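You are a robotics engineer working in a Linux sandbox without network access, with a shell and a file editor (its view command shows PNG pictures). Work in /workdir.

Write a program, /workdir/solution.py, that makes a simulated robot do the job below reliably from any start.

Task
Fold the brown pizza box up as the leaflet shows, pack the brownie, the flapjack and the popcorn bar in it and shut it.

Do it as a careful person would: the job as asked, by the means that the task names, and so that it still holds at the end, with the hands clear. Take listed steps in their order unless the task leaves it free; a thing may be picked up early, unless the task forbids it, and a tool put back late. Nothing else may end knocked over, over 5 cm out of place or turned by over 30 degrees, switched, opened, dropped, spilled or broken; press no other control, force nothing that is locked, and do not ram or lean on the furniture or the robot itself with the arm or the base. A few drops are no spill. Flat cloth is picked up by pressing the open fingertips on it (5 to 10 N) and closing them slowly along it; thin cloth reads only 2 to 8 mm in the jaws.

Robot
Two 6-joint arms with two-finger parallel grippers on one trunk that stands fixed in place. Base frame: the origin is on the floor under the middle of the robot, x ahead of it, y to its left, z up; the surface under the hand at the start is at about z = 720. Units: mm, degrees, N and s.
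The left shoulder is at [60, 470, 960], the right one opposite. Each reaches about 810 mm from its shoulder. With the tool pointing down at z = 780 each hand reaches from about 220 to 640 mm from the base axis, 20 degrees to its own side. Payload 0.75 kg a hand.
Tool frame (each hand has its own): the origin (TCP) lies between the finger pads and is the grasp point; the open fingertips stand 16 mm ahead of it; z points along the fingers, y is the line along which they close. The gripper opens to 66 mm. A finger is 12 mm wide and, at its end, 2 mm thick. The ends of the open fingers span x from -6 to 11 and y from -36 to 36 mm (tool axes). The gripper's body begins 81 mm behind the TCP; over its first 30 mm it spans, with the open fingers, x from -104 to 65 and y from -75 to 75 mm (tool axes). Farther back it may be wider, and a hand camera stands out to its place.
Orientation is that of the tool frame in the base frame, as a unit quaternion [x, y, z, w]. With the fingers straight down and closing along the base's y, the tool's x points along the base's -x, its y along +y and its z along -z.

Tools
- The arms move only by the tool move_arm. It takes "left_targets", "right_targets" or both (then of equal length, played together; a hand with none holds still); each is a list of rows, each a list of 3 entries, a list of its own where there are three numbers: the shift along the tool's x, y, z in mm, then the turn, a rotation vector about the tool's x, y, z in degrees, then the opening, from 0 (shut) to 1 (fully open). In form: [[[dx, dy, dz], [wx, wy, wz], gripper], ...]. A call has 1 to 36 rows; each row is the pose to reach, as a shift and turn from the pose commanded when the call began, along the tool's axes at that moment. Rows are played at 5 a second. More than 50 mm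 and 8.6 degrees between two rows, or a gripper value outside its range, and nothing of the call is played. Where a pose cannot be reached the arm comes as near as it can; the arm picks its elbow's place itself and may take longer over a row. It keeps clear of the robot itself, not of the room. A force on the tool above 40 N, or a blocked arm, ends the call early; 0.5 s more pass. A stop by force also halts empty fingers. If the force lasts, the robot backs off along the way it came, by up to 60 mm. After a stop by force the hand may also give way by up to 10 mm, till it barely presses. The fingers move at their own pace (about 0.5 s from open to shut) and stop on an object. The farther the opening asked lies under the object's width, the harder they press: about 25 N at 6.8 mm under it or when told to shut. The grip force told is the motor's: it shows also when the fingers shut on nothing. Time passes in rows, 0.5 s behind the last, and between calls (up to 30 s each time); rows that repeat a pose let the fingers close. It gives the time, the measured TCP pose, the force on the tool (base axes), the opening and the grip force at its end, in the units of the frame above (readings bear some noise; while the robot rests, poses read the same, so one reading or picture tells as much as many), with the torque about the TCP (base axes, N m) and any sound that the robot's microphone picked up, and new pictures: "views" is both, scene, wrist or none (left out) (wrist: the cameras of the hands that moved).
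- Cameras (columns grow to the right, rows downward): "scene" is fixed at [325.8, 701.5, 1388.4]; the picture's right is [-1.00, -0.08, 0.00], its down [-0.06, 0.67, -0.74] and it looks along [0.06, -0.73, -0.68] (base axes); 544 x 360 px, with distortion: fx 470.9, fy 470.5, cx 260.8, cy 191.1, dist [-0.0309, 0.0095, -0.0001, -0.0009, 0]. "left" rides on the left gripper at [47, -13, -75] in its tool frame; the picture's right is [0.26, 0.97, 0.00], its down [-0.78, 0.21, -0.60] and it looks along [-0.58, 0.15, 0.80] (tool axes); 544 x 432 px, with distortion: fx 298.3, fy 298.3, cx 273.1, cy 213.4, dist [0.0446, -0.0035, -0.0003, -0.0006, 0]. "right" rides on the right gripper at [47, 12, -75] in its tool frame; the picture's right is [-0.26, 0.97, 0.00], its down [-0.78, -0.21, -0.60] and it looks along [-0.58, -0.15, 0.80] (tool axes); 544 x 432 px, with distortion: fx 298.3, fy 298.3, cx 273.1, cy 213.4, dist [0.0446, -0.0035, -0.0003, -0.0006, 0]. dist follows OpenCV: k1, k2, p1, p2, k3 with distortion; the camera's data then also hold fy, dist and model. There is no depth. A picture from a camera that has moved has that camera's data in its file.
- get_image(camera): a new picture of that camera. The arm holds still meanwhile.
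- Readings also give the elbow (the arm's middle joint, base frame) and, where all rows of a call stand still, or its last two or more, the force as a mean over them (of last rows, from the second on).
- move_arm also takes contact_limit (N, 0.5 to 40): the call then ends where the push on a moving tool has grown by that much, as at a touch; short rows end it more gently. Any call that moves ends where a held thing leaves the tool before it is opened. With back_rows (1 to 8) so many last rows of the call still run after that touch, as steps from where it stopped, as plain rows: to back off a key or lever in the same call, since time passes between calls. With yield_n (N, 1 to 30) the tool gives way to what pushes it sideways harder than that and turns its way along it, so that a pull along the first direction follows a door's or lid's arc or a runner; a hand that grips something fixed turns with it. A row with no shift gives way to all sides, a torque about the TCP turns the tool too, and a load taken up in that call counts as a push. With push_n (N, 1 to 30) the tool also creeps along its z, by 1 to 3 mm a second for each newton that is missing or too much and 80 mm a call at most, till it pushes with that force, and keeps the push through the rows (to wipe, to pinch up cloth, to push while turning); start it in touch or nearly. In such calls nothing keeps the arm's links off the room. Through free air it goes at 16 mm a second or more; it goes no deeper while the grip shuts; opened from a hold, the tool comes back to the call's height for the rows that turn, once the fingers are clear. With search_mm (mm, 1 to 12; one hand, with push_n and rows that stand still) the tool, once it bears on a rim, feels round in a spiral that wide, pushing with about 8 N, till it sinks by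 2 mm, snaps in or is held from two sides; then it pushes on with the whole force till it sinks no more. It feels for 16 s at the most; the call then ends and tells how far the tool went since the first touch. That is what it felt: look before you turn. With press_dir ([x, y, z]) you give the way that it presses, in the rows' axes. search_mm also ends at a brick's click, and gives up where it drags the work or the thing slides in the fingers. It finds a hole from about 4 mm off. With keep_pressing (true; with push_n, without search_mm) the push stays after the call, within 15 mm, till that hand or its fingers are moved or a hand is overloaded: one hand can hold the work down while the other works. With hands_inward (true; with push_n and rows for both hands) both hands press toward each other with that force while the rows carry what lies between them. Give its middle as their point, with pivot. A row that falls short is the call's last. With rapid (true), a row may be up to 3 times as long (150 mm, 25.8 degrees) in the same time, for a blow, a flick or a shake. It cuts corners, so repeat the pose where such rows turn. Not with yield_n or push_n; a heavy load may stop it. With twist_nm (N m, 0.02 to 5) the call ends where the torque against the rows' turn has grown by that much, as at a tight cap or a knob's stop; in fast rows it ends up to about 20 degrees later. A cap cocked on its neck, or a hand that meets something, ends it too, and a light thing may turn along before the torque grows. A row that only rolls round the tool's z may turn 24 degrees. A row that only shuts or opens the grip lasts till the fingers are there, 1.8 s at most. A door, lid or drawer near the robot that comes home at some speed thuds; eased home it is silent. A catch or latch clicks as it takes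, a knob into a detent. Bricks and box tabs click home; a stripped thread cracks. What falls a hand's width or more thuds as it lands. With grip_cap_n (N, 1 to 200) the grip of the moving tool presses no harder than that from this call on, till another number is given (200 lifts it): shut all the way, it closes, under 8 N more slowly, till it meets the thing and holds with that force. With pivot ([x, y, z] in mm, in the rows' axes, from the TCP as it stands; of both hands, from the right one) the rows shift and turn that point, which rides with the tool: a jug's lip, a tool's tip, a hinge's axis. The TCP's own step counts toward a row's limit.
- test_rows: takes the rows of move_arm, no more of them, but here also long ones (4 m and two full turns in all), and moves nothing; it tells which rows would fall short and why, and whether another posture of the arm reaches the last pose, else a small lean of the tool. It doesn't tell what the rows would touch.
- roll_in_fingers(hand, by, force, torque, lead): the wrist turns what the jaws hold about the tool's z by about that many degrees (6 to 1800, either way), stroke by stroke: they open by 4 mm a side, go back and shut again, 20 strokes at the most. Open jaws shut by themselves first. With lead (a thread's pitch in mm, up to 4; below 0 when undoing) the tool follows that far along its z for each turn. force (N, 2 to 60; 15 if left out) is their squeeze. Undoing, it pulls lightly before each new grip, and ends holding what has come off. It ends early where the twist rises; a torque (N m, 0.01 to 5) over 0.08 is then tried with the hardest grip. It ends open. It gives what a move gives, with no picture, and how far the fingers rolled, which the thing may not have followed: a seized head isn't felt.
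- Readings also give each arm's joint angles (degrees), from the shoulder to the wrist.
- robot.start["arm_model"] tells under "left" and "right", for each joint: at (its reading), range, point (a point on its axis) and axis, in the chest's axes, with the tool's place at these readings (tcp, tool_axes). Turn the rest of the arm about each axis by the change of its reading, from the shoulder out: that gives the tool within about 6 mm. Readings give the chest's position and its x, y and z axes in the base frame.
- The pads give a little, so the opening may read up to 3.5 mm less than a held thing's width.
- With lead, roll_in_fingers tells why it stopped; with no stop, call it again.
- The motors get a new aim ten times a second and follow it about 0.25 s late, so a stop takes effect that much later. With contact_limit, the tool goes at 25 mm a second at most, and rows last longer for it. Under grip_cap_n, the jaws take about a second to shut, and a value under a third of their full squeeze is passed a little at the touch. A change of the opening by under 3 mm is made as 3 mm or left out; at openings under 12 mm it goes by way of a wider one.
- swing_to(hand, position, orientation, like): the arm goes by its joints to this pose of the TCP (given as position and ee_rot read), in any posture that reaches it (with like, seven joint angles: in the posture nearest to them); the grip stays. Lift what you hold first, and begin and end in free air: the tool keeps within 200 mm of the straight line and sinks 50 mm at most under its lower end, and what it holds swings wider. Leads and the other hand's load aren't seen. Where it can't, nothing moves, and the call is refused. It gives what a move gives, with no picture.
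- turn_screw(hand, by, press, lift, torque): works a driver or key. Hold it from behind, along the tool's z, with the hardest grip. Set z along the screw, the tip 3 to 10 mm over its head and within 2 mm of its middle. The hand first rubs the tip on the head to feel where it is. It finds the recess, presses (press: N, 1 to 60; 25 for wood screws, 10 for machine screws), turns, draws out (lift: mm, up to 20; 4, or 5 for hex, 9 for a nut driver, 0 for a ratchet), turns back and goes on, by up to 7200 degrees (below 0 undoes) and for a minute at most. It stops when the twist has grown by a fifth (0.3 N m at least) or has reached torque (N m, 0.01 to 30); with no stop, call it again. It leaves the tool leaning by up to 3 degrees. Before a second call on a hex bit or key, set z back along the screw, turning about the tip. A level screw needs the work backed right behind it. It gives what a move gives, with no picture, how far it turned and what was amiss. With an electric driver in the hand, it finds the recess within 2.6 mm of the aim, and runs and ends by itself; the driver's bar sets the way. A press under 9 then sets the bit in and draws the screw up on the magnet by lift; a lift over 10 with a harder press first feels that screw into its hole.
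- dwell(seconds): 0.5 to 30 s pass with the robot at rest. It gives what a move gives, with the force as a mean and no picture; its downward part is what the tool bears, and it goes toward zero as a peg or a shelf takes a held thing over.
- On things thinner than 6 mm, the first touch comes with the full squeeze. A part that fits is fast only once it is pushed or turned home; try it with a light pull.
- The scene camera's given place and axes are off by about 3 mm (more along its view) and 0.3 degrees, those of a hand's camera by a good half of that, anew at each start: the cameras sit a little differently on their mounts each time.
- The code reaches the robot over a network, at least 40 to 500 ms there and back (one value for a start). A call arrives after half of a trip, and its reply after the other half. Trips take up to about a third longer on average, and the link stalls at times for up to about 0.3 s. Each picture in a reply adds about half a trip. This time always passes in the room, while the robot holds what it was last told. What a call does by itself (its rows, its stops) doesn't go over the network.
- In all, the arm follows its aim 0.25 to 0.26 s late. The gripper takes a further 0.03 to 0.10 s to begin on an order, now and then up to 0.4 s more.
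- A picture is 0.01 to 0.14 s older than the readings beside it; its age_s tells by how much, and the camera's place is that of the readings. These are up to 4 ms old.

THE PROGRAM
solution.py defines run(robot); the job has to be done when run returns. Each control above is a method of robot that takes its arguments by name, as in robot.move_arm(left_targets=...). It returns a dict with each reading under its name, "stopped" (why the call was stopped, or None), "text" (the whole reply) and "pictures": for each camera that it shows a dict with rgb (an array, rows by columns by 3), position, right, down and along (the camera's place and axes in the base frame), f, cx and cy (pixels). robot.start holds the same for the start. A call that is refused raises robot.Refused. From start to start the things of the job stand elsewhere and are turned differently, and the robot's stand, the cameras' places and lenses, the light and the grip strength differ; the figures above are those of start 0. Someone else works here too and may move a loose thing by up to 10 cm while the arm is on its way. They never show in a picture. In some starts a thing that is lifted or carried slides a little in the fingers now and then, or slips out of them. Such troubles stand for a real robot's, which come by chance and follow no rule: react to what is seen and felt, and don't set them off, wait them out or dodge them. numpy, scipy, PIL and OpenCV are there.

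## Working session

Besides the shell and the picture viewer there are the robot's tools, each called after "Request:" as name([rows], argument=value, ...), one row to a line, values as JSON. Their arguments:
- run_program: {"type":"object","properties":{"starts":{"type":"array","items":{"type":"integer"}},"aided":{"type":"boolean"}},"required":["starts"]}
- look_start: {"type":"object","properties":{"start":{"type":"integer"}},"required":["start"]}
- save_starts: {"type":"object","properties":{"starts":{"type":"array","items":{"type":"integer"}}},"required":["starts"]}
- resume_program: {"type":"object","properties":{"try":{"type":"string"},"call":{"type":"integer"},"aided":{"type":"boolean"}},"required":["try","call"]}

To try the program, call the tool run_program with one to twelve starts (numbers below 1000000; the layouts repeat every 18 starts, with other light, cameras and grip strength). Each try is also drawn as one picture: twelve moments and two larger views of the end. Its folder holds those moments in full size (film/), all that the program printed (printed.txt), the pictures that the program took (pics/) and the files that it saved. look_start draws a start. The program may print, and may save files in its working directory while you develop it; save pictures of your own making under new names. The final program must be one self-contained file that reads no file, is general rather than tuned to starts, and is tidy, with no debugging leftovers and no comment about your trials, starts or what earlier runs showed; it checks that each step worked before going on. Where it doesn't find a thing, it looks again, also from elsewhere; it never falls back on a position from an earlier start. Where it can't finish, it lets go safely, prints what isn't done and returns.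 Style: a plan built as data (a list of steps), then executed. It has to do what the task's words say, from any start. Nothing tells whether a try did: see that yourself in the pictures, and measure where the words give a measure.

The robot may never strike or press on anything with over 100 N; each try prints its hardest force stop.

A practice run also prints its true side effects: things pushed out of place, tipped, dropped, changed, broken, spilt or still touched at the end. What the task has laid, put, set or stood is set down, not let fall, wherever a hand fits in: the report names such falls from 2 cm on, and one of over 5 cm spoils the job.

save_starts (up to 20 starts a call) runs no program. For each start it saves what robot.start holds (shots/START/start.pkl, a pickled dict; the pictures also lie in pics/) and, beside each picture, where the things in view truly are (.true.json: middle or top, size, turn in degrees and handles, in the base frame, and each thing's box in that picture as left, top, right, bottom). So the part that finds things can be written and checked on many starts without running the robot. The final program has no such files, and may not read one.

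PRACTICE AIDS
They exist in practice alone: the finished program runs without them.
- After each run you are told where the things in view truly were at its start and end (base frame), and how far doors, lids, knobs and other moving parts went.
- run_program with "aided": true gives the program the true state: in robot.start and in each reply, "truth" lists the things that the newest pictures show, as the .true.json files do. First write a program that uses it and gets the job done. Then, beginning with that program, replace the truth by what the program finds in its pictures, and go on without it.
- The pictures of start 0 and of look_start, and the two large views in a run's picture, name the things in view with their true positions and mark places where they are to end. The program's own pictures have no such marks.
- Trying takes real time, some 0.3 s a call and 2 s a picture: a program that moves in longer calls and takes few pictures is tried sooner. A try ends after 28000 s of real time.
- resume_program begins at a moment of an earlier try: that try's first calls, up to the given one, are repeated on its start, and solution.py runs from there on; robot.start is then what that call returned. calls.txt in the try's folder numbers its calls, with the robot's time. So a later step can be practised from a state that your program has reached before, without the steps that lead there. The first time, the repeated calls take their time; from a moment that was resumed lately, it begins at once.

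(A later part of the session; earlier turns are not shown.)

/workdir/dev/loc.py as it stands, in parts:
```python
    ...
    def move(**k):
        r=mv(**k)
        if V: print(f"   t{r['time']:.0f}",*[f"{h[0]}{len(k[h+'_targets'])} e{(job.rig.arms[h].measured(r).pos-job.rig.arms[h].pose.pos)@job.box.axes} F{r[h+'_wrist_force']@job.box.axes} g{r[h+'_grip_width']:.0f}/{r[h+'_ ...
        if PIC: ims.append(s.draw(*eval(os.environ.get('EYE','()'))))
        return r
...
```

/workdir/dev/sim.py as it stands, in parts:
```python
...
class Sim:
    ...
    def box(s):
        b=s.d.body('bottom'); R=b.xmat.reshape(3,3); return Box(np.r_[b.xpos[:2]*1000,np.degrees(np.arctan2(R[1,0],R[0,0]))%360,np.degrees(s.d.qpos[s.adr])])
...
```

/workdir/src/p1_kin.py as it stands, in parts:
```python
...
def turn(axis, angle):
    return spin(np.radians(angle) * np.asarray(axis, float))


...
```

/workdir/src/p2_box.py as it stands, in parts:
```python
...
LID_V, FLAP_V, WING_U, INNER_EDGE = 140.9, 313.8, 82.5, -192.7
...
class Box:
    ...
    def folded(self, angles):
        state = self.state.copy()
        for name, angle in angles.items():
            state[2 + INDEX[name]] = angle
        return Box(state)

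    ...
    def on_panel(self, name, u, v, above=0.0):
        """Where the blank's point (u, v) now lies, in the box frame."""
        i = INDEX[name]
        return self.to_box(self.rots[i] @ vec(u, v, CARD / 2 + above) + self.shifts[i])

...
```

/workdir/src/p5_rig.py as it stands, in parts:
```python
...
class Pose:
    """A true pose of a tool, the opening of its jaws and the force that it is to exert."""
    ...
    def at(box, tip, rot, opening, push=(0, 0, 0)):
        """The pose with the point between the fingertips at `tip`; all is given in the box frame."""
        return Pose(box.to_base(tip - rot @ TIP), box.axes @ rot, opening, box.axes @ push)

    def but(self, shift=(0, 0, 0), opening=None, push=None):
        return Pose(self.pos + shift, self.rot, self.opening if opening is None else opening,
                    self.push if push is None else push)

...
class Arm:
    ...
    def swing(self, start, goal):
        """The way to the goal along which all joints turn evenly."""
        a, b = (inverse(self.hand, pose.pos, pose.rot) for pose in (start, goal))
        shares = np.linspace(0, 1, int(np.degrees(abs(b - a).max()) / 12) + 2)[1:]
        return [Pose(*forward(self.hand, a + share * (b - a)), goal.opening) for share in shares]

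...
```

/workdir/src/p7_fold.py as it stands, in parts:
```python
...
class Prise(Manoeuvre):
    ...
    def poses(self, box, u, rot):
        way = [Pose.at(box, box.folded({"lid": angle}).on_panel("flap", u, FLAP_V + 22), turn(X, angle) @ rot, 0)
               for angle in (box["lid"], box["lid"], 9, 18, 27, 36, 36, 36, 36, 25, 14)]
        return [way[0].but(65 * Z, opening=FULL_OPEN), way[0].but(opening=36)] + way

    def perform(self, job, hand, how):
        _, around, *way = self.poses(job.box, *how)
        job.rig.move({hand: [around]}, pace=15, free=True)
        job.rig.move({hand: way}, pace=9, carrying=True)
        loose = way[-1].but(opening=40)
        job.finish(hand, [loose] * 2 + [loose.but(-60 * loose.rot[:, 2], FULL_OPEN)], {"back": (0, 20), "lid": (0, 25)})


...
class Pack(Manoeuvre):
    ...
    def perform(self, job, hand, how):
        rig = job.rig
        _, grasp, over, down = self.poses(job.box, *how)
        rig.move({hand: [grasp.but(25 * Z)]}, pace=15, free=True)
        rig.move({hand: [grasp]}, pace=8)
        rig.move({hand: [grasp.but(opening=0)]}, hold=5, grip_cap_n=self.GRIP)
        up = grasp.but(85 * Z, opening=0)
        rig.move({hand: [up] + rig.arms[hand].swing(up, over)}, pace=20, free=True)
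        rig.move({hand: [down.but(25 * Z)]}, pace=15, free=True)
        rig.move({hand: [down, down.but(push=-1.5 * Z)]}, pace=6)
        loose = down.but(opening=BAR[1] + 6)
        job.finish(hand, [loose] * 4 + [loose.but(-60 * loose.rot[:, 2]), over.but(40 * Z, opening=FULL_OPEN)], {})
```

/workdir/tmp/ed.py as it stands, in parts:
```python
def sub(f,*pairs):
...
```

```bash
cd /workdir && cat dev/loc.py dev/pinch.py dev/room.py; cat tmp/o.sh tmp/l.sh tmp/cr2.py
```

```text
# local run: loc.py STARTS [from [to]] [-v] [-p]   (states are cached per step in /tmp/st)
import sys; ARG=sys.argv[1:]
exec(open('/workdir/dev/sim.py').read())
V='-v' in ARG; PIC='-p' in ARG; ARG=[a for a in ARG if a[0]!='-']; os.makedirs('/tmp/st',exist_ok=True); np.set_printoptions(precision=0)
ABB=lambda n:''.join(w[0] for w in n.split()).upper() if ' ' in n else n
def ANG(b,ref=None): return ' '.join(f"{ABB(p.name)}={b[p.name]:.0f}" for p in PANELS[1:] if abs(b[p.name]-(ref[p.name] if ref else 0))>1.5)
exec(open('/workdir/dev/oracle.py').read())
def one(st):
    s=Sim(st); out=[]; ims=[]; a,b=int(ARG[1]) if len(ARG)>1 else 0,int(ARG[2]) if len(ARG)>2 else len(PLAN); s.last_y=box_points(s.box())[:,1].min()-10
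    if a: s.load(pickle.load(open(f'/tmp/st/{st}_{a}','rb')))
    job=Job(s); job.sim=s; oracle_survey(job); mv=s.move_arm; ref=[s.box()]
    def move(**k):
        r=mv(**k)
        if V: print(f"   t{r['time']:.0f}",*[f"{h[0]}{len(k[h+'_targets'])} e{(job.rig.arms[h].measured(r).pos-job.rig.arms[h].pose.pos)@job.box.axes} F{r[h+'_wrist_force']@job.box.axes} g{r[h+'_grip_width']:.0f}/{r[h+'_gripper_force']:.0f}" for h in HANDS if h+'_targets' in k],s.box().state[:3],ANG(s.box(),ref[0]),r['stopped'] or '',r['text'][5:])
        if PIC: ims.append(s.draw(*eval(os.environ.get('EYE','()'))))
        return r
    def each(i,T):
        if (ANG(s.box(),ref[0]) or "ALL" in os.environ) and i%int(os.environ['EACH'])==0:
            print(f'      [{len(ims)}]',i,ANG(s.box(),ref[0]),*[f"F{s.force(h)@job.box.axes} g{s.d.qpos[8*HANDS.index(h)+6]*2000:.0f}" for h in T],s.box().state[:3])
            if PIC: ims.append(s.draw(*eval(os.environ.get('EYE','()'))))
    if 'EACH' in os.environ: s.each=each
    if 'TRIES' in os.environ:
        for _,m in PLAN: m.tries=int(os.environ['TRIES'])
    s.move_arm=move; att=job.attempt
    def attempt(m):
        ref[0]=s.box(); s.hits={}; s.peak[:]=0; n=len(out)
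        try: return att(m)
        except Trouble as e: out.append(f'!{e}'); raise (KeyError() if 'no room' in str(e) or sum(o[0]=='!' for o in out[-3:])==3 else e)
        finally:
            bad=[f'{k[0]}/{k[1]}:{f:.0f}' for k,f in s.hits.items() if f>.3 and not(('finger' in k[0] and k[1][:4] not in('left','righ')) or k[0]=='table' and 'finger' in k[1])]; s.hits={}
            if len(out)==n: out.append((f'drag{s.box().state[:3]}' if isinstance(m,Drag) else ANG(s.box(),ref[0]) or (str([s.box().to_box(p) for p,y in s.bars()]).replace('array','') if isinstance(m,Pack) else '-'))+(' HIT'+str(bad) if bad else ''))
            if V: print(out[-1])
    job.attempt=attempt; t0=time.time(); ok=True
    for i in range(a,b):
        try: ok=job.carry_out(PLAN[i][1])
        except (Trouble,KeyError) as e: ok=False
        if not ok: out.append(f'FAILED {i}'); break
        pickle.dump(s.save(),open(f'/tmp/st/{st}_{i+1}','wb'))
    if PIC: mont(eval('ims['+os.environ.get('SEL','-12:')+']'),'/workdir/tmp/a.png',4,1,list(map(str,range(20))))
    return f"{st}: {s.v['t']:.0f}s ({time.time()-t0:.0f}) "+', '.join(out)
if 1:
    import multiprocessing as mp; sts=eval(ARG[0]); sts=[sts] if isinstance(sts,int) else list(sts); one.__module__='__main__'
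    for r in (mp.Pool(2).imap(one,sts) if len(sts)>1 else map(one,sts)): print(r,flush=True)
import sys; ARG=sys.argv[1:]
exec(open('/workdir/dev/lock.py').read().split('def one(a)')[0])
CASES=[(['far side'],(370,-110,190)),(['far side'],(330,-100,160)),(['far side'],(410,-120,170)),(['near side'],(405,-70,180)),(['top','inner'],(365,-50,183)),(['near wing'],(400,-20,182)),(['far wing'],(370,-40,182)),(['flap'],(400,0,182))]
def one(a):
    P,c,seed=a; s=Sim(10+18*(seed*10+c)); s.last_y=-520; hinges,place=CASES[c]; put(s,place,{},.6)
    job=Job(s); job.sim=s; oracle_survey(job); m=Crease(hinges,89); m.__dict__.update(P); out=''; p0=s.box().state[:2]
    def each(i,T):
        b=s.box(); f=np.zeros(6); o={}
        for j,k in enumerate(s.d.contact):
            n=[s.m.geom(x).name for x in k.geom]
            if 'finger' in n[1]+n[0]: mujoco.mj_contactForce(s.m,s.d,j,f); F=f[:3]@k.frame.reshape(3,3)@b.axes; o[n[0]]=o.get(n[0],0)+vec(F@m.out,F@np.cross(Z,m.out),F[2])
        h=[*T][0]; p,R=forward(h,s.q(h)); z=[min((p+R@vec(x,sg*31,16.6))[2]-720 for x in(-1.5,9)) for sg in(-1,1)]
        if o and m.angle(b)<12: print(i,'z%.1f %.1f'%tuple(z),f'{m.angle(b):.1f} g{s.d.qpos[8*HANDS.index([*T][0])+6]*2000:.1f}',b.state[:3],*[f'{k}{v}' for k,v in o.items()])
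    if len(J)==1: s.each=each
    for k in range(int(os.environ.get('TRIES',1))):
        if not job.choose(m,job.box):
            try: job.attempt(m); out+='c'
            except Trouble: return out+'x'
        try: job.attempt(m)
        except Trouble as e: out+='!'; job.let_go(); job.look()
        out+=f'{m.angle(s.box()):.0f},'
        if m.done(job): break
    return out[:-1]+f'({np.linalg.norm(s.box().state[:2]-p0):.0f})'
Ps,Cs,Ss=eval(ARG[0]); J=list(product(Ps,Cs,Ss)); import multiprocessing as mp; one.__module__='__main__'; n=len(Cs)*len(Ss)
R=mp.Pool(2).map(one,J,1) if len(J)>1 else [one(J[0])]
for i in range(0,len(J),n): print(J[i][0],'\n  ',*R[i:i+n])
import sys; ARG=sys.argv[1:]
exec(open('/workdir/dev/sim.py').read()); exec(open('/workdir/dev/oracle.py').read()); np.set_printoptions(precision=0)
exec(os.environ.get('X',''))
for st,step in eval(ARG[0]):
    s=Sim(st); s.last_y=box_points(s.box())[:,1].min()-10; s.load(pickle.load(open(f'/tmp/st/{st}_{step}','rb'))); job=Job(s); job.sim=s; oracle_survey(job); m=PLAN[step][1]; m.done(job); box=job.box
    places = BEST_PLACE + np.array(list(product(range(-105, 121, 15), range(-220, 101, 20), range(-24, 25, 6))))
    sides=[x for x in("far side","near side") if box[x]>60]
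    l1,l2,g=job.leeway(m,places),job.leeway(Clamp(HANDS,sides),places),job.room.gaps(box,places)
    print(st,step,box.state[:3],'leaf',s.leaf,'tray',s.tray,'gap now',job.room.gaps(box,[box.state[:3]]),'n',(l1>5).sum(),(l2>5).sum(),(g>12).sum(),((l1>5)&(l2>5)&(g>12)).sum())
    ok=places[(l1>5)&(l2>5)&(g>12)]; ok=ok[np.argsort(-ok[:,0],kind='stable')][:int(ARG[1])*3:3]
    for p in ok:
        w=job.choose(m,slide(box,p)[-1],1,-9); c=job.choose(Carry(sides,p),box,1,-9); print('  ',p,round(w.ease,2),w.hand,'carry',round(c.ease,2),'gap',job.room.gaps(box,np.linspace(box.state[:3],p,12)).min().round())
    if len(ok): why(job,m,slide(box,ok[0])[-1],int(ARG[2]))
# compact out.txt:  o.sh RUN
for d in runs/$1*; do echo; echo "== $d $(date -r $d/log.txt +%H:%M)"; cat $d/out.txt | sed 's/Crease//; s/\. */ /g; s/a move was cut short (stopped in//; s/(the readings.*//; s/; the commanded.*//; s/the force on the tool passed its limit//; s/-[0-9]* \([A-Za-z]*\) \[[^]]*\]/ \1/; s/at call [0-9]* //' | tr '\n' '|' | sed 's/STEP/\n/g; s/  */ /g'; done; echo
# compact log: l.sh RUN FROMCALL TOCALL [drop-regex]
awk -v a=$2 -v b=$3 '$1+0>=a && $1+0<=b && $4!="get" && $4!="swi"' runs/$1/log.txt | sed -E "s/(${4:-zzz})=[-0-9]* ?//g; s/TRUE \[[^]]*\] [0-9.]* //; s/ s[0-9]+ mov / /; s/ t[0-9]+ / /; s/'stops so far[^']*',? ?//; s/!! \[\]//; s/the force on the tool.*/FORCE/; s/\. / /g; s/\.\]/]/g; s/\[ +/[/g; s/ T-?[0-9.]+//; s/ t0 / /; s/ +/ /g" | cut -c1-170
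exec(open('/workdir/tmp/base.py').read()); import re
np.set_printoptions(precision=1)
H={'s0':['far side'],'s2':['near side'],'s8':['top','inner'],'s10':['far wing'],'s11':['near wing'],'s12':['flap']}
for d in sorted(glob.glob(f'runs/{sys.argv[1]}*')):
    L=loadall(d+'/log.pkl'); print(d)
    for l in open(d+'/out.txt'):
        m=re.match(r'(\d+)-(\d+) Crease \[.*\] (.*)k(\d)',l)
        if not m: continue
        R=[r for r in L[int(m[1])+1:int(m[2])+1] if r['want'] and any(w[4][2]<-8 for w in r['want'].values())]
        if len(R)<3 or R[0]['tag'] not in sys.argv[2].split(','): continue
        h=[*R[0]['want']][0]; c=Crease(H[R[0]['tag']],0); tr=tracker_at(R[0]); b=tr.box; out=b.axes@c.out; o=f"{R[0]['tag']} {R[0]['n']} {h[0]} k{m[4]}"
        for r in R[:3]:
            p,rot=forward(h,tr.true_joints(h,read_joints(r,h))); s=np.sign(rot[:,1]@out); g=r[h+'_grip_width']; F=vec(*r[h+'_wrist_force'])
            tips=[p+rot@vec(3.5,k*s*g/2,16.7) for k in(-1,1)]; z=[min((p+rot@vec(x,k*s*g/2,zz))[2]-720 for x,zz in((-1.6,16.3),(8,16.9))) for k in(-1,1)]; u=[(t-b.to_base(c.middle))@out for t in tips]
            o+=f" | u{u[0]:.0f} z{z[0]:.1f},{z[1]:.1f} F{F@out:.0f},{F[2]:.0f}"+(f" g{g:.1f}" if g<65 else '')+(f" T{vec(*r[h+'_torque'])@np.cross(out,Z):.2f}" if r is not R[2] else '')
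        print(o,'+-'[int(s<0)],re.sub(r'[FN]S=8\d','',m[3]))
```

```bash
cd /workdir && export OMP_NUM_THREADS=1 && sed -i 's/m.__dict__.update(P); out/m.__dict__.update(P); m.knacks=m.knacks[P.get("k",0):]+m.knacks[:P.get("k",0)]; out/' dev/pinch.py && time python3 dev/pinch.py '[[{"k":0},{"k":1},{"k":2},{"k":3}],[0,3,4,5],range(1)]'
```

```text
{'k': 0} 
   20(4) 19(1) 10(4) 22(1)
{'k': 1} 
   20(3) 18(2) 9(4) 10(1)
{'k': 2} 
   19(10) 19(7) 10(1) 18(4)
{'k': 3} 
   20(8) 17(5) 9(1) 16(5)
real	0m57.986s
user	1m52.924s
sys	0m0.163s
```

```bash
cd /workdir && export OMP_NUM_THREADS=1 && ls /tmp/st | grep _13 | tr '\n' ' '; time timeout 500 python3 dev/loc.py '[0,3,7,9]' 13
```

```text
0_13 13_13 16_13 17_13 1_13 2_13 4_13 6_13 7_13 9_13 0: 920s (27) -, lid=3, -, -, back=24 lid=24, [([ 1., 55., 15.]), ([-192., -199.,   16.]), ([-246., -155.,   16.])], [([ 1., 55., 15.]), ([-0.,  7., 15.]), ([-246., -156.,   16.])], [([ 1., 55., 15.]), ([-0.,  9., 15.]), ([ -1., -40.,  15.])], back=90 lid=91multiprocessing.pool.RemoteTraceback: 
"""
Traceback (most recent call last):
  File "/workdir/dev/loc.py", line 10, in one
    if a: s.load(pickle.load(open(f'/tmp/st/{st}_{a}','rb')))
                             ~~~~^^^^^^^^^^^^^^^^^^^^^^^^^^
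FileNotFoundError: [Errno 2] No such file or directory: '/tmp/st/3_13'
"""

The above exception was the direct cause of the following exception:

Traceback (most recent call last):
  File "/workdir/dev/loc.py", line 43, in <module>
    for r in (mp.Pool(2).imap(one,sts) if len(sts)>1 else map(one,sts)): print(r,flush=True)
              ^^^^^^^^^^^^^^^^^^^^^^^^^^^^^^^^^^^^^^^^^^^^^^^^^^^^^^^^
FileNotFoundError: [Errno 2] No such file or directory: '/tmp/st/3_13'

real	0m27.946s
user	0m54.607s
sys	0m0.119s
```

```bash
cd /workdir && export OMP_NUM_THREADS=1 && EACH=3 TRIES=1 timeout 500 python3 dev/loc.py 0 13 14 -v
```

```text
   t663 l18 e[1. 4. 7.] F[-4. 10. -6.] g66/0 [354. -10. 187.]   
   t670 r32 e[0. 2. 2.] F[-2.  0.  6.] g66/0 [354. -10. 187.]   
   t672 l6 e[-0.  2.  6.] F[ 2. -3.  6.] g0/17 [354. -10. 187.]   
   t674 l7 e[ 1. -1.  1.] F[ 4. -8. 23.] g0/17 [354. -10. 187.]   
   t676 r5 e[0. 0. 1.] F[-3.  0.  5.] g36/0 [354. -10. 187.]   
      [0] 3 flap=94 F[ 2.  2. -5.] g3 [354. -10. 187.]
      [0] 6 back=4 lid=4 F[ 2.  2. -5.] g3 [354. -10. 187.]
      [0] 9 back=7 lid=7 F[5. 3. 1.] g3 [354. -10. 187.]
      [0] 12 back=9 lid=10 F[6. 4. 6.] g3 [354. -10. 187.]
      [0] 15 back=12 lid=13 flap=98 F[6. 5. 6.] g3 [354. -10. 187.]
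      [0] 18 back=14 lid=17 flap=99 F[6. 6. 5.] g3 [354. -10. 187.]
      [0] 21 back=13 lid=19 flap=99 F[-4.  0. -3.] g3 [354. -10. 187.]
      [0] 24 back=11 lid=13 flap=97 F[-5. -0. -5.] g3 [354. -10. 187.]
      [0] 27 back=8 lid=10 F[-6. -1. -6.] g3 [354. -10. 187.]
   t682 r29 e[0. 2. 0.] F[-6. -1. -7.] g3/25 [354. -10. 187.] back=5 lid=7  
      [0] 0 lid=2 F[-6. -2. -7.] g37 [354. -10. 187.]
      [0] 3 lid=2 F[ 2.  2. -5.] g50 [354. -10. 187.]
      [0] 6 lid=2 F[ 2.  2. -5.] g66 [354. -10. 187.]
   t685 r7 e[ 1.  1. -1.] F[ 1.  2. -6.] g66/0 [354. -10. 187.] lid=2  
      [0] 0 lid=2 F[ 5. -9. 23.] g-2 [354. -10. 187.]
      [0] 3 lid=2 F[  6. -11.  13.] g-2 [354. -10. 187.]
   t687 l9 e[ 0. -1. -5.] F[ 1. -2. -4.] g66/0 [355. -10. 187.]   
-
0: 687s (4) -, FAILED 13
```

```bash
cd /workdir && cat dev/sim.py dev/oracle.py
```

```text
# local MuJoCo stand-in for the robot; vision is replaced by an oracle
import sys,os,glob,pickle,json,time,mujoco,copy
__name__='sim'; exec(open('/workdir/tmp/lay.py').read())
def S(v,k=1e-3): return ' '.join('%.6g'%(x*k) for x in np.ravel(v))
LEAF={0:(692,-143,-100),1:(647,-164,-80.5),2:(612,20,-98),3:(691,-131,-91),4:(650,-235,-85),9:(691,-17,-102),10:(742,-149,-98),12:(693,-146,-80),13:(610,-179,-96),14:(645,-212,-88),16:(738,-227,-88)}
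BARN=('brownie','flapjack','popcorn bar')
class Sim:
    class Refused(Exception): pass
    def __init__(s,start,catch=True):
        s.rng=g=np.random.default_rng(start); T=layout(start%18); place=flat_truth(T.values()); s.catch=catch
        flat=s.flat=Box(np.r_[place,np.zeros(14)]); far=max(flat.corners(p.name)[:,0].max() for p in PANELS)
        s.leaf=vec(*T['leaflet']['centre'][:2],T['leaflet']['yaw']) if 'leaflet' in T else vec(*LEAF.get(start%18,(max(far+110,place[0]+310),place[1],-90)))
        tray=T.get('small baking tray',T['flapjack']); s.tray=vec(*tray['centre'][:2],tray['yaw'])
        s.k=g.uniform(.5,.7)/176; mu=g.uniform(.4,.55); asset=''
        def panel(p,org):
            nonlocal asset; c=np.where(np.isclose(abs(p.corners),88.8),np.sign(p.corners)*90.6,p.corners); n=p.name; own=c[0] if p.parent else vec(0,0,0); area=cv2.contourArea(c[:,:2].astype('f4'))
            if len(c)==4 and n!='flap': geom=f'type="box" pos="{S(c.mean(0)-own)}" size="{S(np.ptp(c,axis=0)/2+1.5*Z)}"'
            else: asset+=f'<mesh name="{n}" vertex="{S(np.vstack([c-own+1.5*Z,c-own-1.5*Z]))}"/>'; geom=f'type="mesh" mesh="{n}"'
            bx=lambda nm,u0,u1,v0,v1:f'<geom name="{nm}" type="box" pos="{S(vec((u0+u1)/2,(v0+v1)/2,1.5)-own)}" size="{S([(u1-u0)/2,(v1-v0)/2,1.5])}" mass="1e-4" friction=".6"/>'; more=''
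            if n=='inner': more=bx('tab1',33,63,-197.3,-190)+bx('tab2',-63,-33,-197.3,-190)
            if n=='bottom': geom='type="box" pos="0 .0045 .0015" size=".0865 .0871 .0015"'; more=bx('b0',-86.5,86.5,-91.6,-86.8)+bx('b1',-86.5,-66,-88,-80)+bx('b2',-30,30,-88,-80)+bx('b3',66,86.5,-88,-80)
            head=f'pos="{S(own-org)}"><joint name="{n}" axis="{S(p.axis,1)}" range="{-.8 if "ear" in n else -.035} 3.05" armature="4e-5" damping="0.004" frictionloss="{2e-5*np.linalg.norm(c[0]-c[-1])}" solimpfriction=".999 .9999 .001"/>' if p.parent else f'pos="{S([*place[:2],720])}" euler="0 0 {np.radians(place[2])}"><freejoint name="box"/>'
            return f'<body name="{n}" {head}<geom name="{n}" {geom} mass="{area*5e-7}" friction=".6"/>'+more+''.join(panel(q,own) for q in PANELS if q.parent==n)+'</body>'
        box=panel(PANELS[0],0); arms=act=eq=''; s.K={}
        for sg in(1,-1): asset+=f'<mesh name="f{sg}" vertex="{S(finger_shape(sg,0)+np.outer(finger_shape(sg,0)[:,2]>0,.6*Z))}"/>'
        for b,h in enumerate(HANDS):
            K=s.K[h]=vec(75,330,270,70,50,10.4)*g.uniform(.85,1.15,6); fr=vec(.36,3.5,2.3,.15,.13,.06)*g.uniform(.7,1.25,6); ct=f'contype="{2<<b}" conaffinity="{1+(4>>b)}"'
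            J=lambda i,ax:f'<joint name="{h}{i}" axis="{S(ax,1)}" armature="{[.1,.4,.4,.05,.05,.02][i]}" damping="{[7,22,18,4,4,.8][i]}" frictionloss="{fr[i]}" solimpfriction=".999 .9999 .001" solreffriction=".004 1"/>'
            M=lambda p,m:f'<inertial pos="{S(p)}" mass="{m}" diaginertia=".003 .003 .003"/>'
            hand=''.join(f'<geom name="{h} {n}" type="box" pos="{S(c.mean(0)+HAND_LENGTH*Z)}" size="{S(np.ptp(c,axis=0)/2)}" {ct}/>' for n,c in zip(('rail','body','d405','cam'),hand_shapes(0)[2:]))
            hand+=''.join(f'<body pos="{S(HAND_LENGTH*Z)}" gravcomp="1"><joint name="{h}f{sg}" type="slide" axis="0 {sg} 0" range="0 .033" armature=".25" damping="60" frictionloss=".4"/><geom name="{h} finger{sg}" type="mesh" mesh="f{sg}" mass=".05" priority="1" friction="{g.uniform(.72,.85)} .003" condim="4" {ct}/></body>' for sg in(1,-1))
            arms+=f'<body pos="{S(SHOULDER[h])}" gravcomp="1">{J(0,Z)}{J(1,Y)}{M(200*Z,.8)}<body pos="{S(UPPER_ARM)}" gravcomp="1">{J(2,Y)}{M(150*Z,.7)}<geom name="{h} arm" type="capsule" fromto="0 0 0 0 0 .3" size=".035" {ct}/><body pos="0 0 .3" gravcomp="1">{J(3,Z)}{J(4,Y)}{J(5,Z)}{M(80*Z,.6)}{hand}</body></body></body>'
            act+=''.join(f'<position joint="{h}{i}" kp="{K[i]}"/>' for i in range(6))+f'<position joint="{h}f1" kp="14800" forcerange="-50 50"/>'; eq+=f'<joint joint1="{h}f1" joint2="{h}f-1" solref=".004 1" solimp=".99 .999 .001"/>'
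        asset+=f'<mesh name="leaf" vertex="{S([(x,y,z) for x in(-210,210) for y,z in((-86,0),(96,0),(96,265))])}"/>'
        bars=''.join(f'<body name="{n}" pos="{S(T[n]["centre"])}" euler="0 0 {np.radians(T[n]["yaw"])}"><freejoint/><geom name="{n}" type="box" size=".059 .019 .012" mass=".07"/></body>' for n in BARN if n in T)
        s.m=m=mujoco.MjModel.from_xml_string(f'''<mujoco><compiler angle="radian"/><option timestep=".002" cone="elliptic" impratio="30" integrator="implicitfast"><flag multiccd="enable"/></option>
<default><geom friction="{mu}" solref=".004 1" solimp=".99 .999 .001"/></default><asset>{asset}</asset><worldbody><geom name="table" priority="1" type="plane" pos="0 0 .72" size="2 2 1"/>
<geom name="platform" type="box" pos="0 0 .823" size=".18 .6 .01"/><geom name="leaflet" type="mesh" mesh="leaf" pos="{S([*s.leaf[:2],720])}" euler="0 0 {np.radians(s.leaf[2])}"/>
<geom name="tray" type="box" pos="{S([*s.tray[:2],722])}" euler="0 0 {np.radians(s.tray[2])}" size=".08 .11 .002"/>{arms}{box}{bars}</worldbody><actuator>{act}</actuator><equality>{eq}</equality></mujoco>''')
        s.d=d=mujoco.MjData(m); st=pickle.load(open(f'/workdir/shots/{start%18}/start.pkl','rb'))
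        s.adr=np.array([m.joint(p.name).qposadr[0] for p in PANELS[1:]]); s.jid=np.array([m.joint(p.name).id for p in PANELS[1:]])
        s.k0=m.jnt_stiffness[s.jid]=np.array([s.k*np.linalg.norm(p.corners[0]-p.corners[-1]) for p in PANELS[1:]])
        s.v=dict(rest=np.zeros(14),top=np.zeros(14),lock=np.zeros(14,bool),cmd={},cap={h:25 for h in HANDS},g={h:66. for h in HANDS},aim={},t=0.)
        for b,h in enumerate(HANDS):
            q=read_joints(st,h); d.qpos[8*b:8*b+8]=[*q,.033,.033]; d.ctrl[7*b:7*b+7]=[*q,.033]; s.v['cmd'][h]=forward(h,q); s.v['aim'][h]=q
        mujoco.mj_forward(m,d); s.hits={}; s.peak=np.zeros(14); s.sound=''; s.start=s.reply()
    def each(s,i,T): pass
    def save(s): return copy.deepcopy((s.d.qpos,s.d.qvel,s.d.ctrl,s.v))
    def load(s,x): s.d.qpos[:],s.d.qvel[:],s.d.ctrl[:],s.v=copy.deepcopy(x); s.tick(); s.start=s.reply()
    def q(s,h): b=8*HANDS.index(h); return s.d.qpos[b:b+6].copy()
    def box(s):
        b=s.d.body('bottom'); R=b.xmat.reshape(3,3); return Box(np.r_[b.xpos[:2]*1000,np.degrees(np.arctan2(R[1,0],R[0,0]))%360,np.degrees(s.d.qpos[s.adr])])
    def bars(s): return [(s.d.body(n).xpos*1000,np.degrees(np.arctan2(*s.d.body(n).xmat[[3,0]]))) for n in BARN if mujoco.mj_name2id(s.m,1,n)>0]
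    def force(s,h):
        b=7*HANDS.index(h); fr=np.zeros(s.m.nv); k=s.d.efc_type==1; fr[s.d.efc_id[k]]=s.d.efc_force[k]
        return -np.linalg.pinv(jacobian(h,s.q(h))[:3].T/1000)@(s.d.actuator_force[b:b+6]-(s.m.dof_damping*s.d.qvel)[b//7*8:][:6]+fr[b//7*8:][:6]*vec(0,.42,0,0,0,0))
    def tick(s):
        v,m,d=s.v,s.m,s.d; th=np.degrees(d.qpos[s.adr]); r=v['rest']; s.peak=np.maximum(s.peak,th)
        r[:]=np.maximum(r,np.minimum(.6*(th-14),1e9)); v['top']=np.maximum(v['top'],r); r[:]=np.minimum(r,th+14+.3*r); r+=np.maximum(.6*th-r,0)*.02/7
        for ids,on in(([3,4],s.catch and th[3:5].sum()>176 and th[3]>80),):
            if on and not v['lock'][ids[0]]: v['lock'][ids]=True; s.sound='sound: a click'
        m.jnt_stiffness[s.jid]=s.k0*np.where(v['lock'],2,(14+.1*abs(r))/(14+.667*abs(r)))
        m.qpos_spring[s.adr]=np.radians(np.where(v['lock'],90+0*th,r))
        for b,h in enumerate(HANDS):
            c=d.ctrl[7*b:7*b+7]; c[:6]+=(v['aim'][h]-c[:6])*.12; rate=.02*(.066 if v['cap'][h]>=25 or v['g'][h]/2000>c[6] else .033)
            c[6]+=np.clip((v['g'][h] if v['g'][h]>0 else -6.8)/2000-c[6],-rate,rate); c[6]=max(c[6],d.qpos[8*b+6]-.004); m.actuator_forcerange[7*b+6,0]=-2*min(v['cap'][h],25)
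        mujoco.mj_step(m,d,10); v['t']+=.02
    def note(s):
        f=np.zeros(6)
        for i,(a,b) in enumerate(s.d.contact.geom):
            if max(s.m.geom_contype[a],s.m.geom_contype[b])>1 or 0<min(a,b)<4 and s.m.geom(max(a,b)).name not in BARN:
                mujoco.mj_contactForce(s.m,s.d,i,f); k=tuple(s.m.geom(x).name for x in sorted((a,b))); s.hits[k]=max(s.hits.get(k,0),f[0])
    def wait(s,t):
        for i in range(round(t/.02)): s.tick()
        s.note()
    def reply(s,stopped=None):
        r=dict(time=s.v['t'],stopped=stopped,text='time\n'+s.sound,pictures={}); s.sound=''
        for b,h in enumerate(HANDS):
            q=s.q(h); p,R=forward(h,q)
            r.update({h+'_position':p,h+'_ee_rot':Rotation.from_matrix(R).as_quat(),h+'_joint angles':np.insert(np.degrees(q)*JOINT_SIGNS[h],2,0),h+'_wrist_force':s.force(h),h+'_torque':np.zeros(3),h+'_grip_width':round(max(s.d.qpos[8*b+6]*2000,0),1),h+'_gripper_force':round(abs(s.d.actuator_force[7*b+6])/2,1)})
        return r
    def get_image(s,camera): s.wait(.3); return dict(pictures={})
    def swing_to(s,hand,position,orientation):
        c=s.v['cmd'][hand]=vec(*position),Rotation.from_quat(orientation).as_matrix(); a,b=s.v['aim'][hand],inverse(hand,*c)
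        for x in np.linspace(0,1,20): s.v['aim'][hand]=a+x*(b-a); s.wait(.1)
        s.wait(.5); return s.reply()
    def dwell(s,seconds): s.wait(seconds); return s.reply()
    def move_arm(s,views=None,grip_cap_n=None,**k):
        T={h:k.pop(h+'_targets') for h in HANDS if h+'_targets' in k}; assert not k,k; v=s.v; s.wait(.3); c0=dict(v['cmd']); stop=None
        for h,R in T.items():
            if grip_cap_n: v['cap'][h]=grip_cap_n
            for a,b in zip([[[0,0,0],[0,0,0],0]]+R,R):
                if not(len(R)<=36 and np.linalg.norm(np.subtract(a[0],b[0]))<50 and np.degrees(np.linalg.norm(rotvec(spin(np.radians(a[1])).T@spin(np.radians(b[1])))))<8.6): raise s.Refused(f'row too long {a} {b}')
        for i in range(len(R)):
            a=dict(v['aim'])
            for h in T: p,w,g=T[h][i]; v['cmd'][h]=c0[h][0]+c0[h][1]@p,c0[h][1]@spin(np.radians(w)); v['g'][h]=66*g
            b={h:inverse(h,*v['cmd'][h]) for h in T}
            for j in range(10):
                for h in T: v['aim'][h]=a[h]+(b[h]-a[h])*(j+1)/10
                s.tick()
            if all(abs(a[h]-b[h]).max()<1e-9 for h in T):
                for j in range(80):
                    if all(abs(s.d.qpos[8*HANDS.index(h)+6]*2000-v['g'][h])<3.5 for h in T): break
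                    s.tick()
            s.note(); s.each(i,T)
            if max(np.linalg.norm(s.force(h)) for h in T)>40:
                stop='force'
                for h in T: v['aim'][h]=s.q(h); v['cmd'][h]=forward(h,s.q(h))
                break
        s.wait(.5); return s.reply(stop)
    def draw(s,eye=(330,0,130),at=(0,0,40),f=330,size=(400,300)):
        from scipy.spatial import ConvexHull
        B=s.box(); eye,at=B.to_base(eye),B.to_base(at); z=unit(at-eye); x=unit(np.cross(z,Z)); A=np.c_[x,np.cross(z,x),z]; m,d=s.m,s.d; F=[]
        for i in range(2,m.ngeom):
            if m.geom_type[i]==7: k=m.geom_dataid[i]; V=m.mesh_vert[m.mesh_vertadr[k]:][:m.mesh_vertnum[k]]
            elif m.geom_type[i]==6: V=block(*[(-a,a) for a in m.geom_size[i]])
            else: continue
            F.append((((d.geom_xpos[i]+V@d.geom_xmat[i].reshape(3,3).T)*1000-eye)@A,{2:(200,120,90),4:(90,170,90)}.get(m.geom_contype[i],(110,160,220) if i>3 else(200,200,200))))
        im=np.full((size[1],size[0],3),255,'uint8'); D=np.full(im.shape[:2],1e9); yy,xx=np.mgrid[:size[1],:size[0]]; ray=np.dstack([(xx-size[0]/2)/f,(yy-size[1]/2)/f,np.ones_like(xx)])
        for V,col in F:
            if V[:,2].min()<20: continue
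            H=ConvexHull(V); P=V[:,:2]/V[:,2:]*f+vec(*size)/2
            for t,e in zip(H.simplices,H.equations):
                if e[3]<=0: continue
                k=np.nonzero(cv2.fillConvexPoly(np.zeros(D.shape,'uint8'),P[t].round().astype('i4'),1)); dep=np.clip(-e[3]/(ray[k]@e[:3]),V[t,2].min(),V[t,2].max()); o=dep<D[k]; k=k[0][o],k[1][o]; D[k]=dep[o]; im[k]=vec(*col)*(.72+.28*(A@e[:3])@unit(vec(-.3,.5,1)))
        return im
NOISE=float(os.environ.get('NOISE',.7))
def measure_mount(v): return None
class View:
    def __init__(s,*a): pass
def oracle_look(job,*a,**k):
    s=job.sim; b=s.box(); n=s.rng.normal(size=Box.SIZE)*np.r_[NOISE,NOISE,.15,(abs(b.state[3:])>3)*1.2]; job.rig.tracker.state[:Box.SIZE]=b.state+n
    job.bars={n:Bar(p-12*Z,y) for n,(p,y) in zip(BARN,s.bars())}
Job.look=oracle_look
def oracle_survey(job):
    s=job.sim; job.look()
    for h in HANDS: job.rig.tracker.state[Tracker.PART[h]]=s.rng.normal(size=6)*vec(.06,.04,.06,.15,.15,.3)
    for a in job.rig.arms.values(): a.droop*=0
    leaf=vec(*s.leaf[:2],720)+np.array([(-210,-86,0),(210,-86,0),(210,96,265),(-210,96,265)])@turn(Z,s.leaf[2]).T
    tray=vec(*s.tray[:2],720)+np.array([(-80,-110,0),(80,-110,0),(80,110,0),(-80,110,0)])@turn(Z,s.tray[2]).T
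    job.room=Room([fill(leaf,15),fill(tray,12)],s.flat)
_mv=Rig.move
def mv_logged(self,paths,*a,**k):
    try: return _mv(self,paths,*a,**k)
    except Trouble as e:
        if 'reach' in str(e): raise Trouble(str(e)+str([(i,np.degrees(self.arms[h].readings_for(p))) for h in paths for i,p in enumerate(paths[h]) if not self.arms[h].reaches(p)][:2]))
        raise
Rig.move=mv_logged
def why(job,m,box,n=12):
    solid,card=job.obstacles(box,m.away>0)
    for hand,how in list(m.choices(box))[:n]:
        P=m.poses(box,*how); a=job.rig.arms[hand]; q=np.degrees([a.readings_for(p) for p in P]); d=np.minimum(q-np.degrees(JOINT_LOW),np.degrees(JOINT_HIGH)-q); H=m.holder(other_hand(hand)); h=H and job.choose(H,box,9,-9,np.vstack([arm_points(hand,p) for p in some(P)]))
        print(hand,[x for x in how if np.ndim(x)==0],f'lee {a.leeway(P):.0f} q{d.min(0).argmin()+1}@{d.min(1).argmin()}/{len(P)} solid {min(clearance(hand,p,solid) for p in some(P)):.0f} card {min(clearance(hand,p,card,False) for p in some(P)):.0f} table {min((BODY_POINTS@p.rot[2]).min()+p.pos[2]-720 for p in P):.0f} y {min(p.pos[1] for p in P)-job.room.last_y:.0f} hold',h and round(h.ease,2))
```

```bash
cd /workdir && export OMP_NUM_THREADS=1 && cat tmp/ed.py && python3 - <<'E'
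exec(open('tmp/ed.py').read())
sub('src/p7_fold.py',
('''        way = [Pose.at(box, box.folded({"lid": angle}).on_panel("flap", u, FLAP_V + 22), turn(X, angle) @ rot, 0)
               for angle in (box["lid"], box["lid"], 9, 18, 27, 36, 36, 36, 36, 25, 14)]
''','''        arc = [(box["back"], box["lid"])] * 2 + [(5, 6), (10, 12), (15, 18), (20, 23), (24, 28)]
        way = [Pose.at(box, box.folded({"back": back, "lid": lid, "flap": 90 - (back + lid) / 4}).on_panel(
            "flap", u, FLAP_V + 22), turn(X, 0.75 * (back + lid)) @ rot, 0) for back, lid in arc]
'''),
('''        job.rig.move({hand: way}, pace=9, carrying=True)
        loose = way[-1].but(opening=40)
''','''        job.rig.move({hand: way}, pace=9, hold=15, carrying=True)
        job.rig.move({hand: way[:-5:-1]}, pace=12)
        loose = way[-4].but(opening=40)
'''),
('''        rig.move({hand: [up] + rig.arms[hand].swing(up, over)}, pace=20, free=True)
''','''        rig.move({hand: [up] + rig.arms[hand].swing(up, over)}, pace=20, free=True, carrying=True)
'''))
E
time timeout 500 python3 dev/loc.py '[0,1,2,4,7,9,13,16]' 13
```

```text
def sub(f,*pairs):
    s=open(f).read()
    for a,b in pairs:
        if isinstance(a,tuple):
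            assert s.count(a[0])==1,(f,a[0],s.count(a[0]))
            i=s.index(a[0]); j=s.index(a[1],i) if a[1] else len(s); s=s[:i]+b+s[j:]
        else:
            assert s.count(a)==1,(f,a,s.count(a)); s=s.replace(a,b)
    open(f,'w').write(s)
0: 865s (25) back=10 lid=5, back=29 lid=18, [([-0., 55., 15.]), ([-197., -199.,   16.]), ([-251., -154.,   16.])], [([-0., 57., 15.]), ([-0.,  8., 15.]), ([-251., -154.,   16.])], [([-0., 57., 15.]), ([-0.,  8., 15.]), ([ -2., -40.,  15.])], -, -, back=90 lid=91
1: 1128s (32) back=10 lid=4, -, !a move was cut short (force), -, back=32 lid=17, -, [([ 2., 54., 15.]), ([ -70., -249.,   16.]), ([ -81., -319.,   16.])], [([ 2., 56., 15.]), ([ 1.,  6., 15.]), ([ -81., -319.,   16.])], [([ 2., 56., 15.]), ([ 1.,  7., 15.]), ([  1., -40.,  15.])], back=90 lid=91
2: 1043s (23) back=10 lid=4, -, -, back=29 lid=17, [([ 5., 58., 15.]), ([  20., -320.,   16.]), ([  88., -336.,   16.])], [([ 5., 58., 15.]), ([ 1.,  8., 15.]), ([  88., -336.,   16.])], [([ 5., 58., 15.]), ([ 1.,  8., 15.]), ([  2., -40.,  15.])], back=90 lid=91
4: 1152s (19) back=11 lid=5, -, back=32 lid=17 HIT['tray/front:4'], [([ 1., 56., 15.]), ([ -57., -206.,   16.]), ([ -51., -136.,   16.])], [([ 1., 56., 15.]), ([ 0.,  7., 15.]), ([ -51., -136.,   16.])], [([ 1., 56., 15.]), ([ 0.,  8., 15.]), ([  3., -42.,  15.])], back=90 lid=91
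7: 1023s (33) back=10 lid=5, -, !a move was cut short (force), back=32 lid=16, [([ 1., 58., 15.]), ([ 139., -179.,   16.]), ([  77., -211.,   16.])], [([ 1., 58., 15.]), ([ 1.,  9., 15.]), ([  77., -211.,   16.])], [([ 1., 58., 15.]), ([ 1., 10., 15.]), ([ -0., -39.,  15.])], -, back=47 lid=46, !a move was cut short (force), !there is no room for it, FAILED 18
9: 867s (17) back=11 lid=5, -, !a move was cut short (force), !a move was cut short (force), !a move was cut short (force), FAILED 14
13: 1022s (17) back=11 lid=5, back=27 lid=23 HIT['tray/front:10'], [([ 1., 56., 15.]), ([ -50., -221.,   16.]), ([ -31., -289.,   16.])], [([ 1., 57., 15.]), ([-2.,  8., 15.]), ([ -31., -289.,   16.])], [([ 1., 57., 15.]), ([-2.,  8., 15.]), ([  1., -41.,  15.])], back=90 lid=91 HIT['tray/front:19']
16: 1273s (12) back=10 lid=5, -, -, back=26 lid=22, [([ 2., 54., 15.]), ([-214., -160.,   16.]), ([-275., -125.,   16.])], [([ 2., 55., 15.]), ([ 1.,  6., 15.]), ([-275., -126.,   16.])], !there is no room for it, FAILED 17
real	1m33.736s
user	2m57.155s
sys	0m0.123s
```

```bash
cd /workdir && export OMP_NUM_THREADS=1 && EACH=4 TRIES=2 timeout 500 python3 dev/loc.py 9 14 15 -v | tail -32
```

```text
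   t797 l30 e[0. 1. 5.] F[-6.  5. -3.] g66/0 [352.   1. 177.]   
   t803 r23 e[ 0. -5. 11.] F[6. 9. 6.] g66/0 [352.   1. 177.]   
   t805 r5 e[ 2. -5.  4.] F[3. 3. 6.] g36/0 [352.   1. 177.]   
   t807 r8 e[ 4. -5.  2.] F[7. 6. 8.] g3/25 [380. -29. 194.]   
   t810 r8 e[ 0. -0. -3.] F[ 2.  0. -4.] g66/0 [382. -31. 195.]   
-
-
   t816 l26 e[-1.  1.  1.] F[  3. -10.   6.] g66/0 [382. -31. 195.]   
   t823 r34 e[ 2.  0. -1.] F[9. 2. 7.] g66/0 [382. -31. 195.]   
   t825 l6 e[1. 4. 6.] F[  4. -12.  14.] g0/17 [382. -31. 195.]   
   t827 l7 e[-1. 11. 20.] F[ 1. -3.  5.] g0/16 [382. -31. 195.]  force 
!a move was cut short (force)
   t830 l12 e[  0.  -5. -11.] F[ 1. -2. -3.] g66/0 [380. -27. 194.]   
   t835 r5 e[ 0.  0. -2.] F[ 3.  1. -6.] g66/0 [380. -27. 194.]   
9: 837s (9) -, !a move was cut short (force), FAILED 14
```

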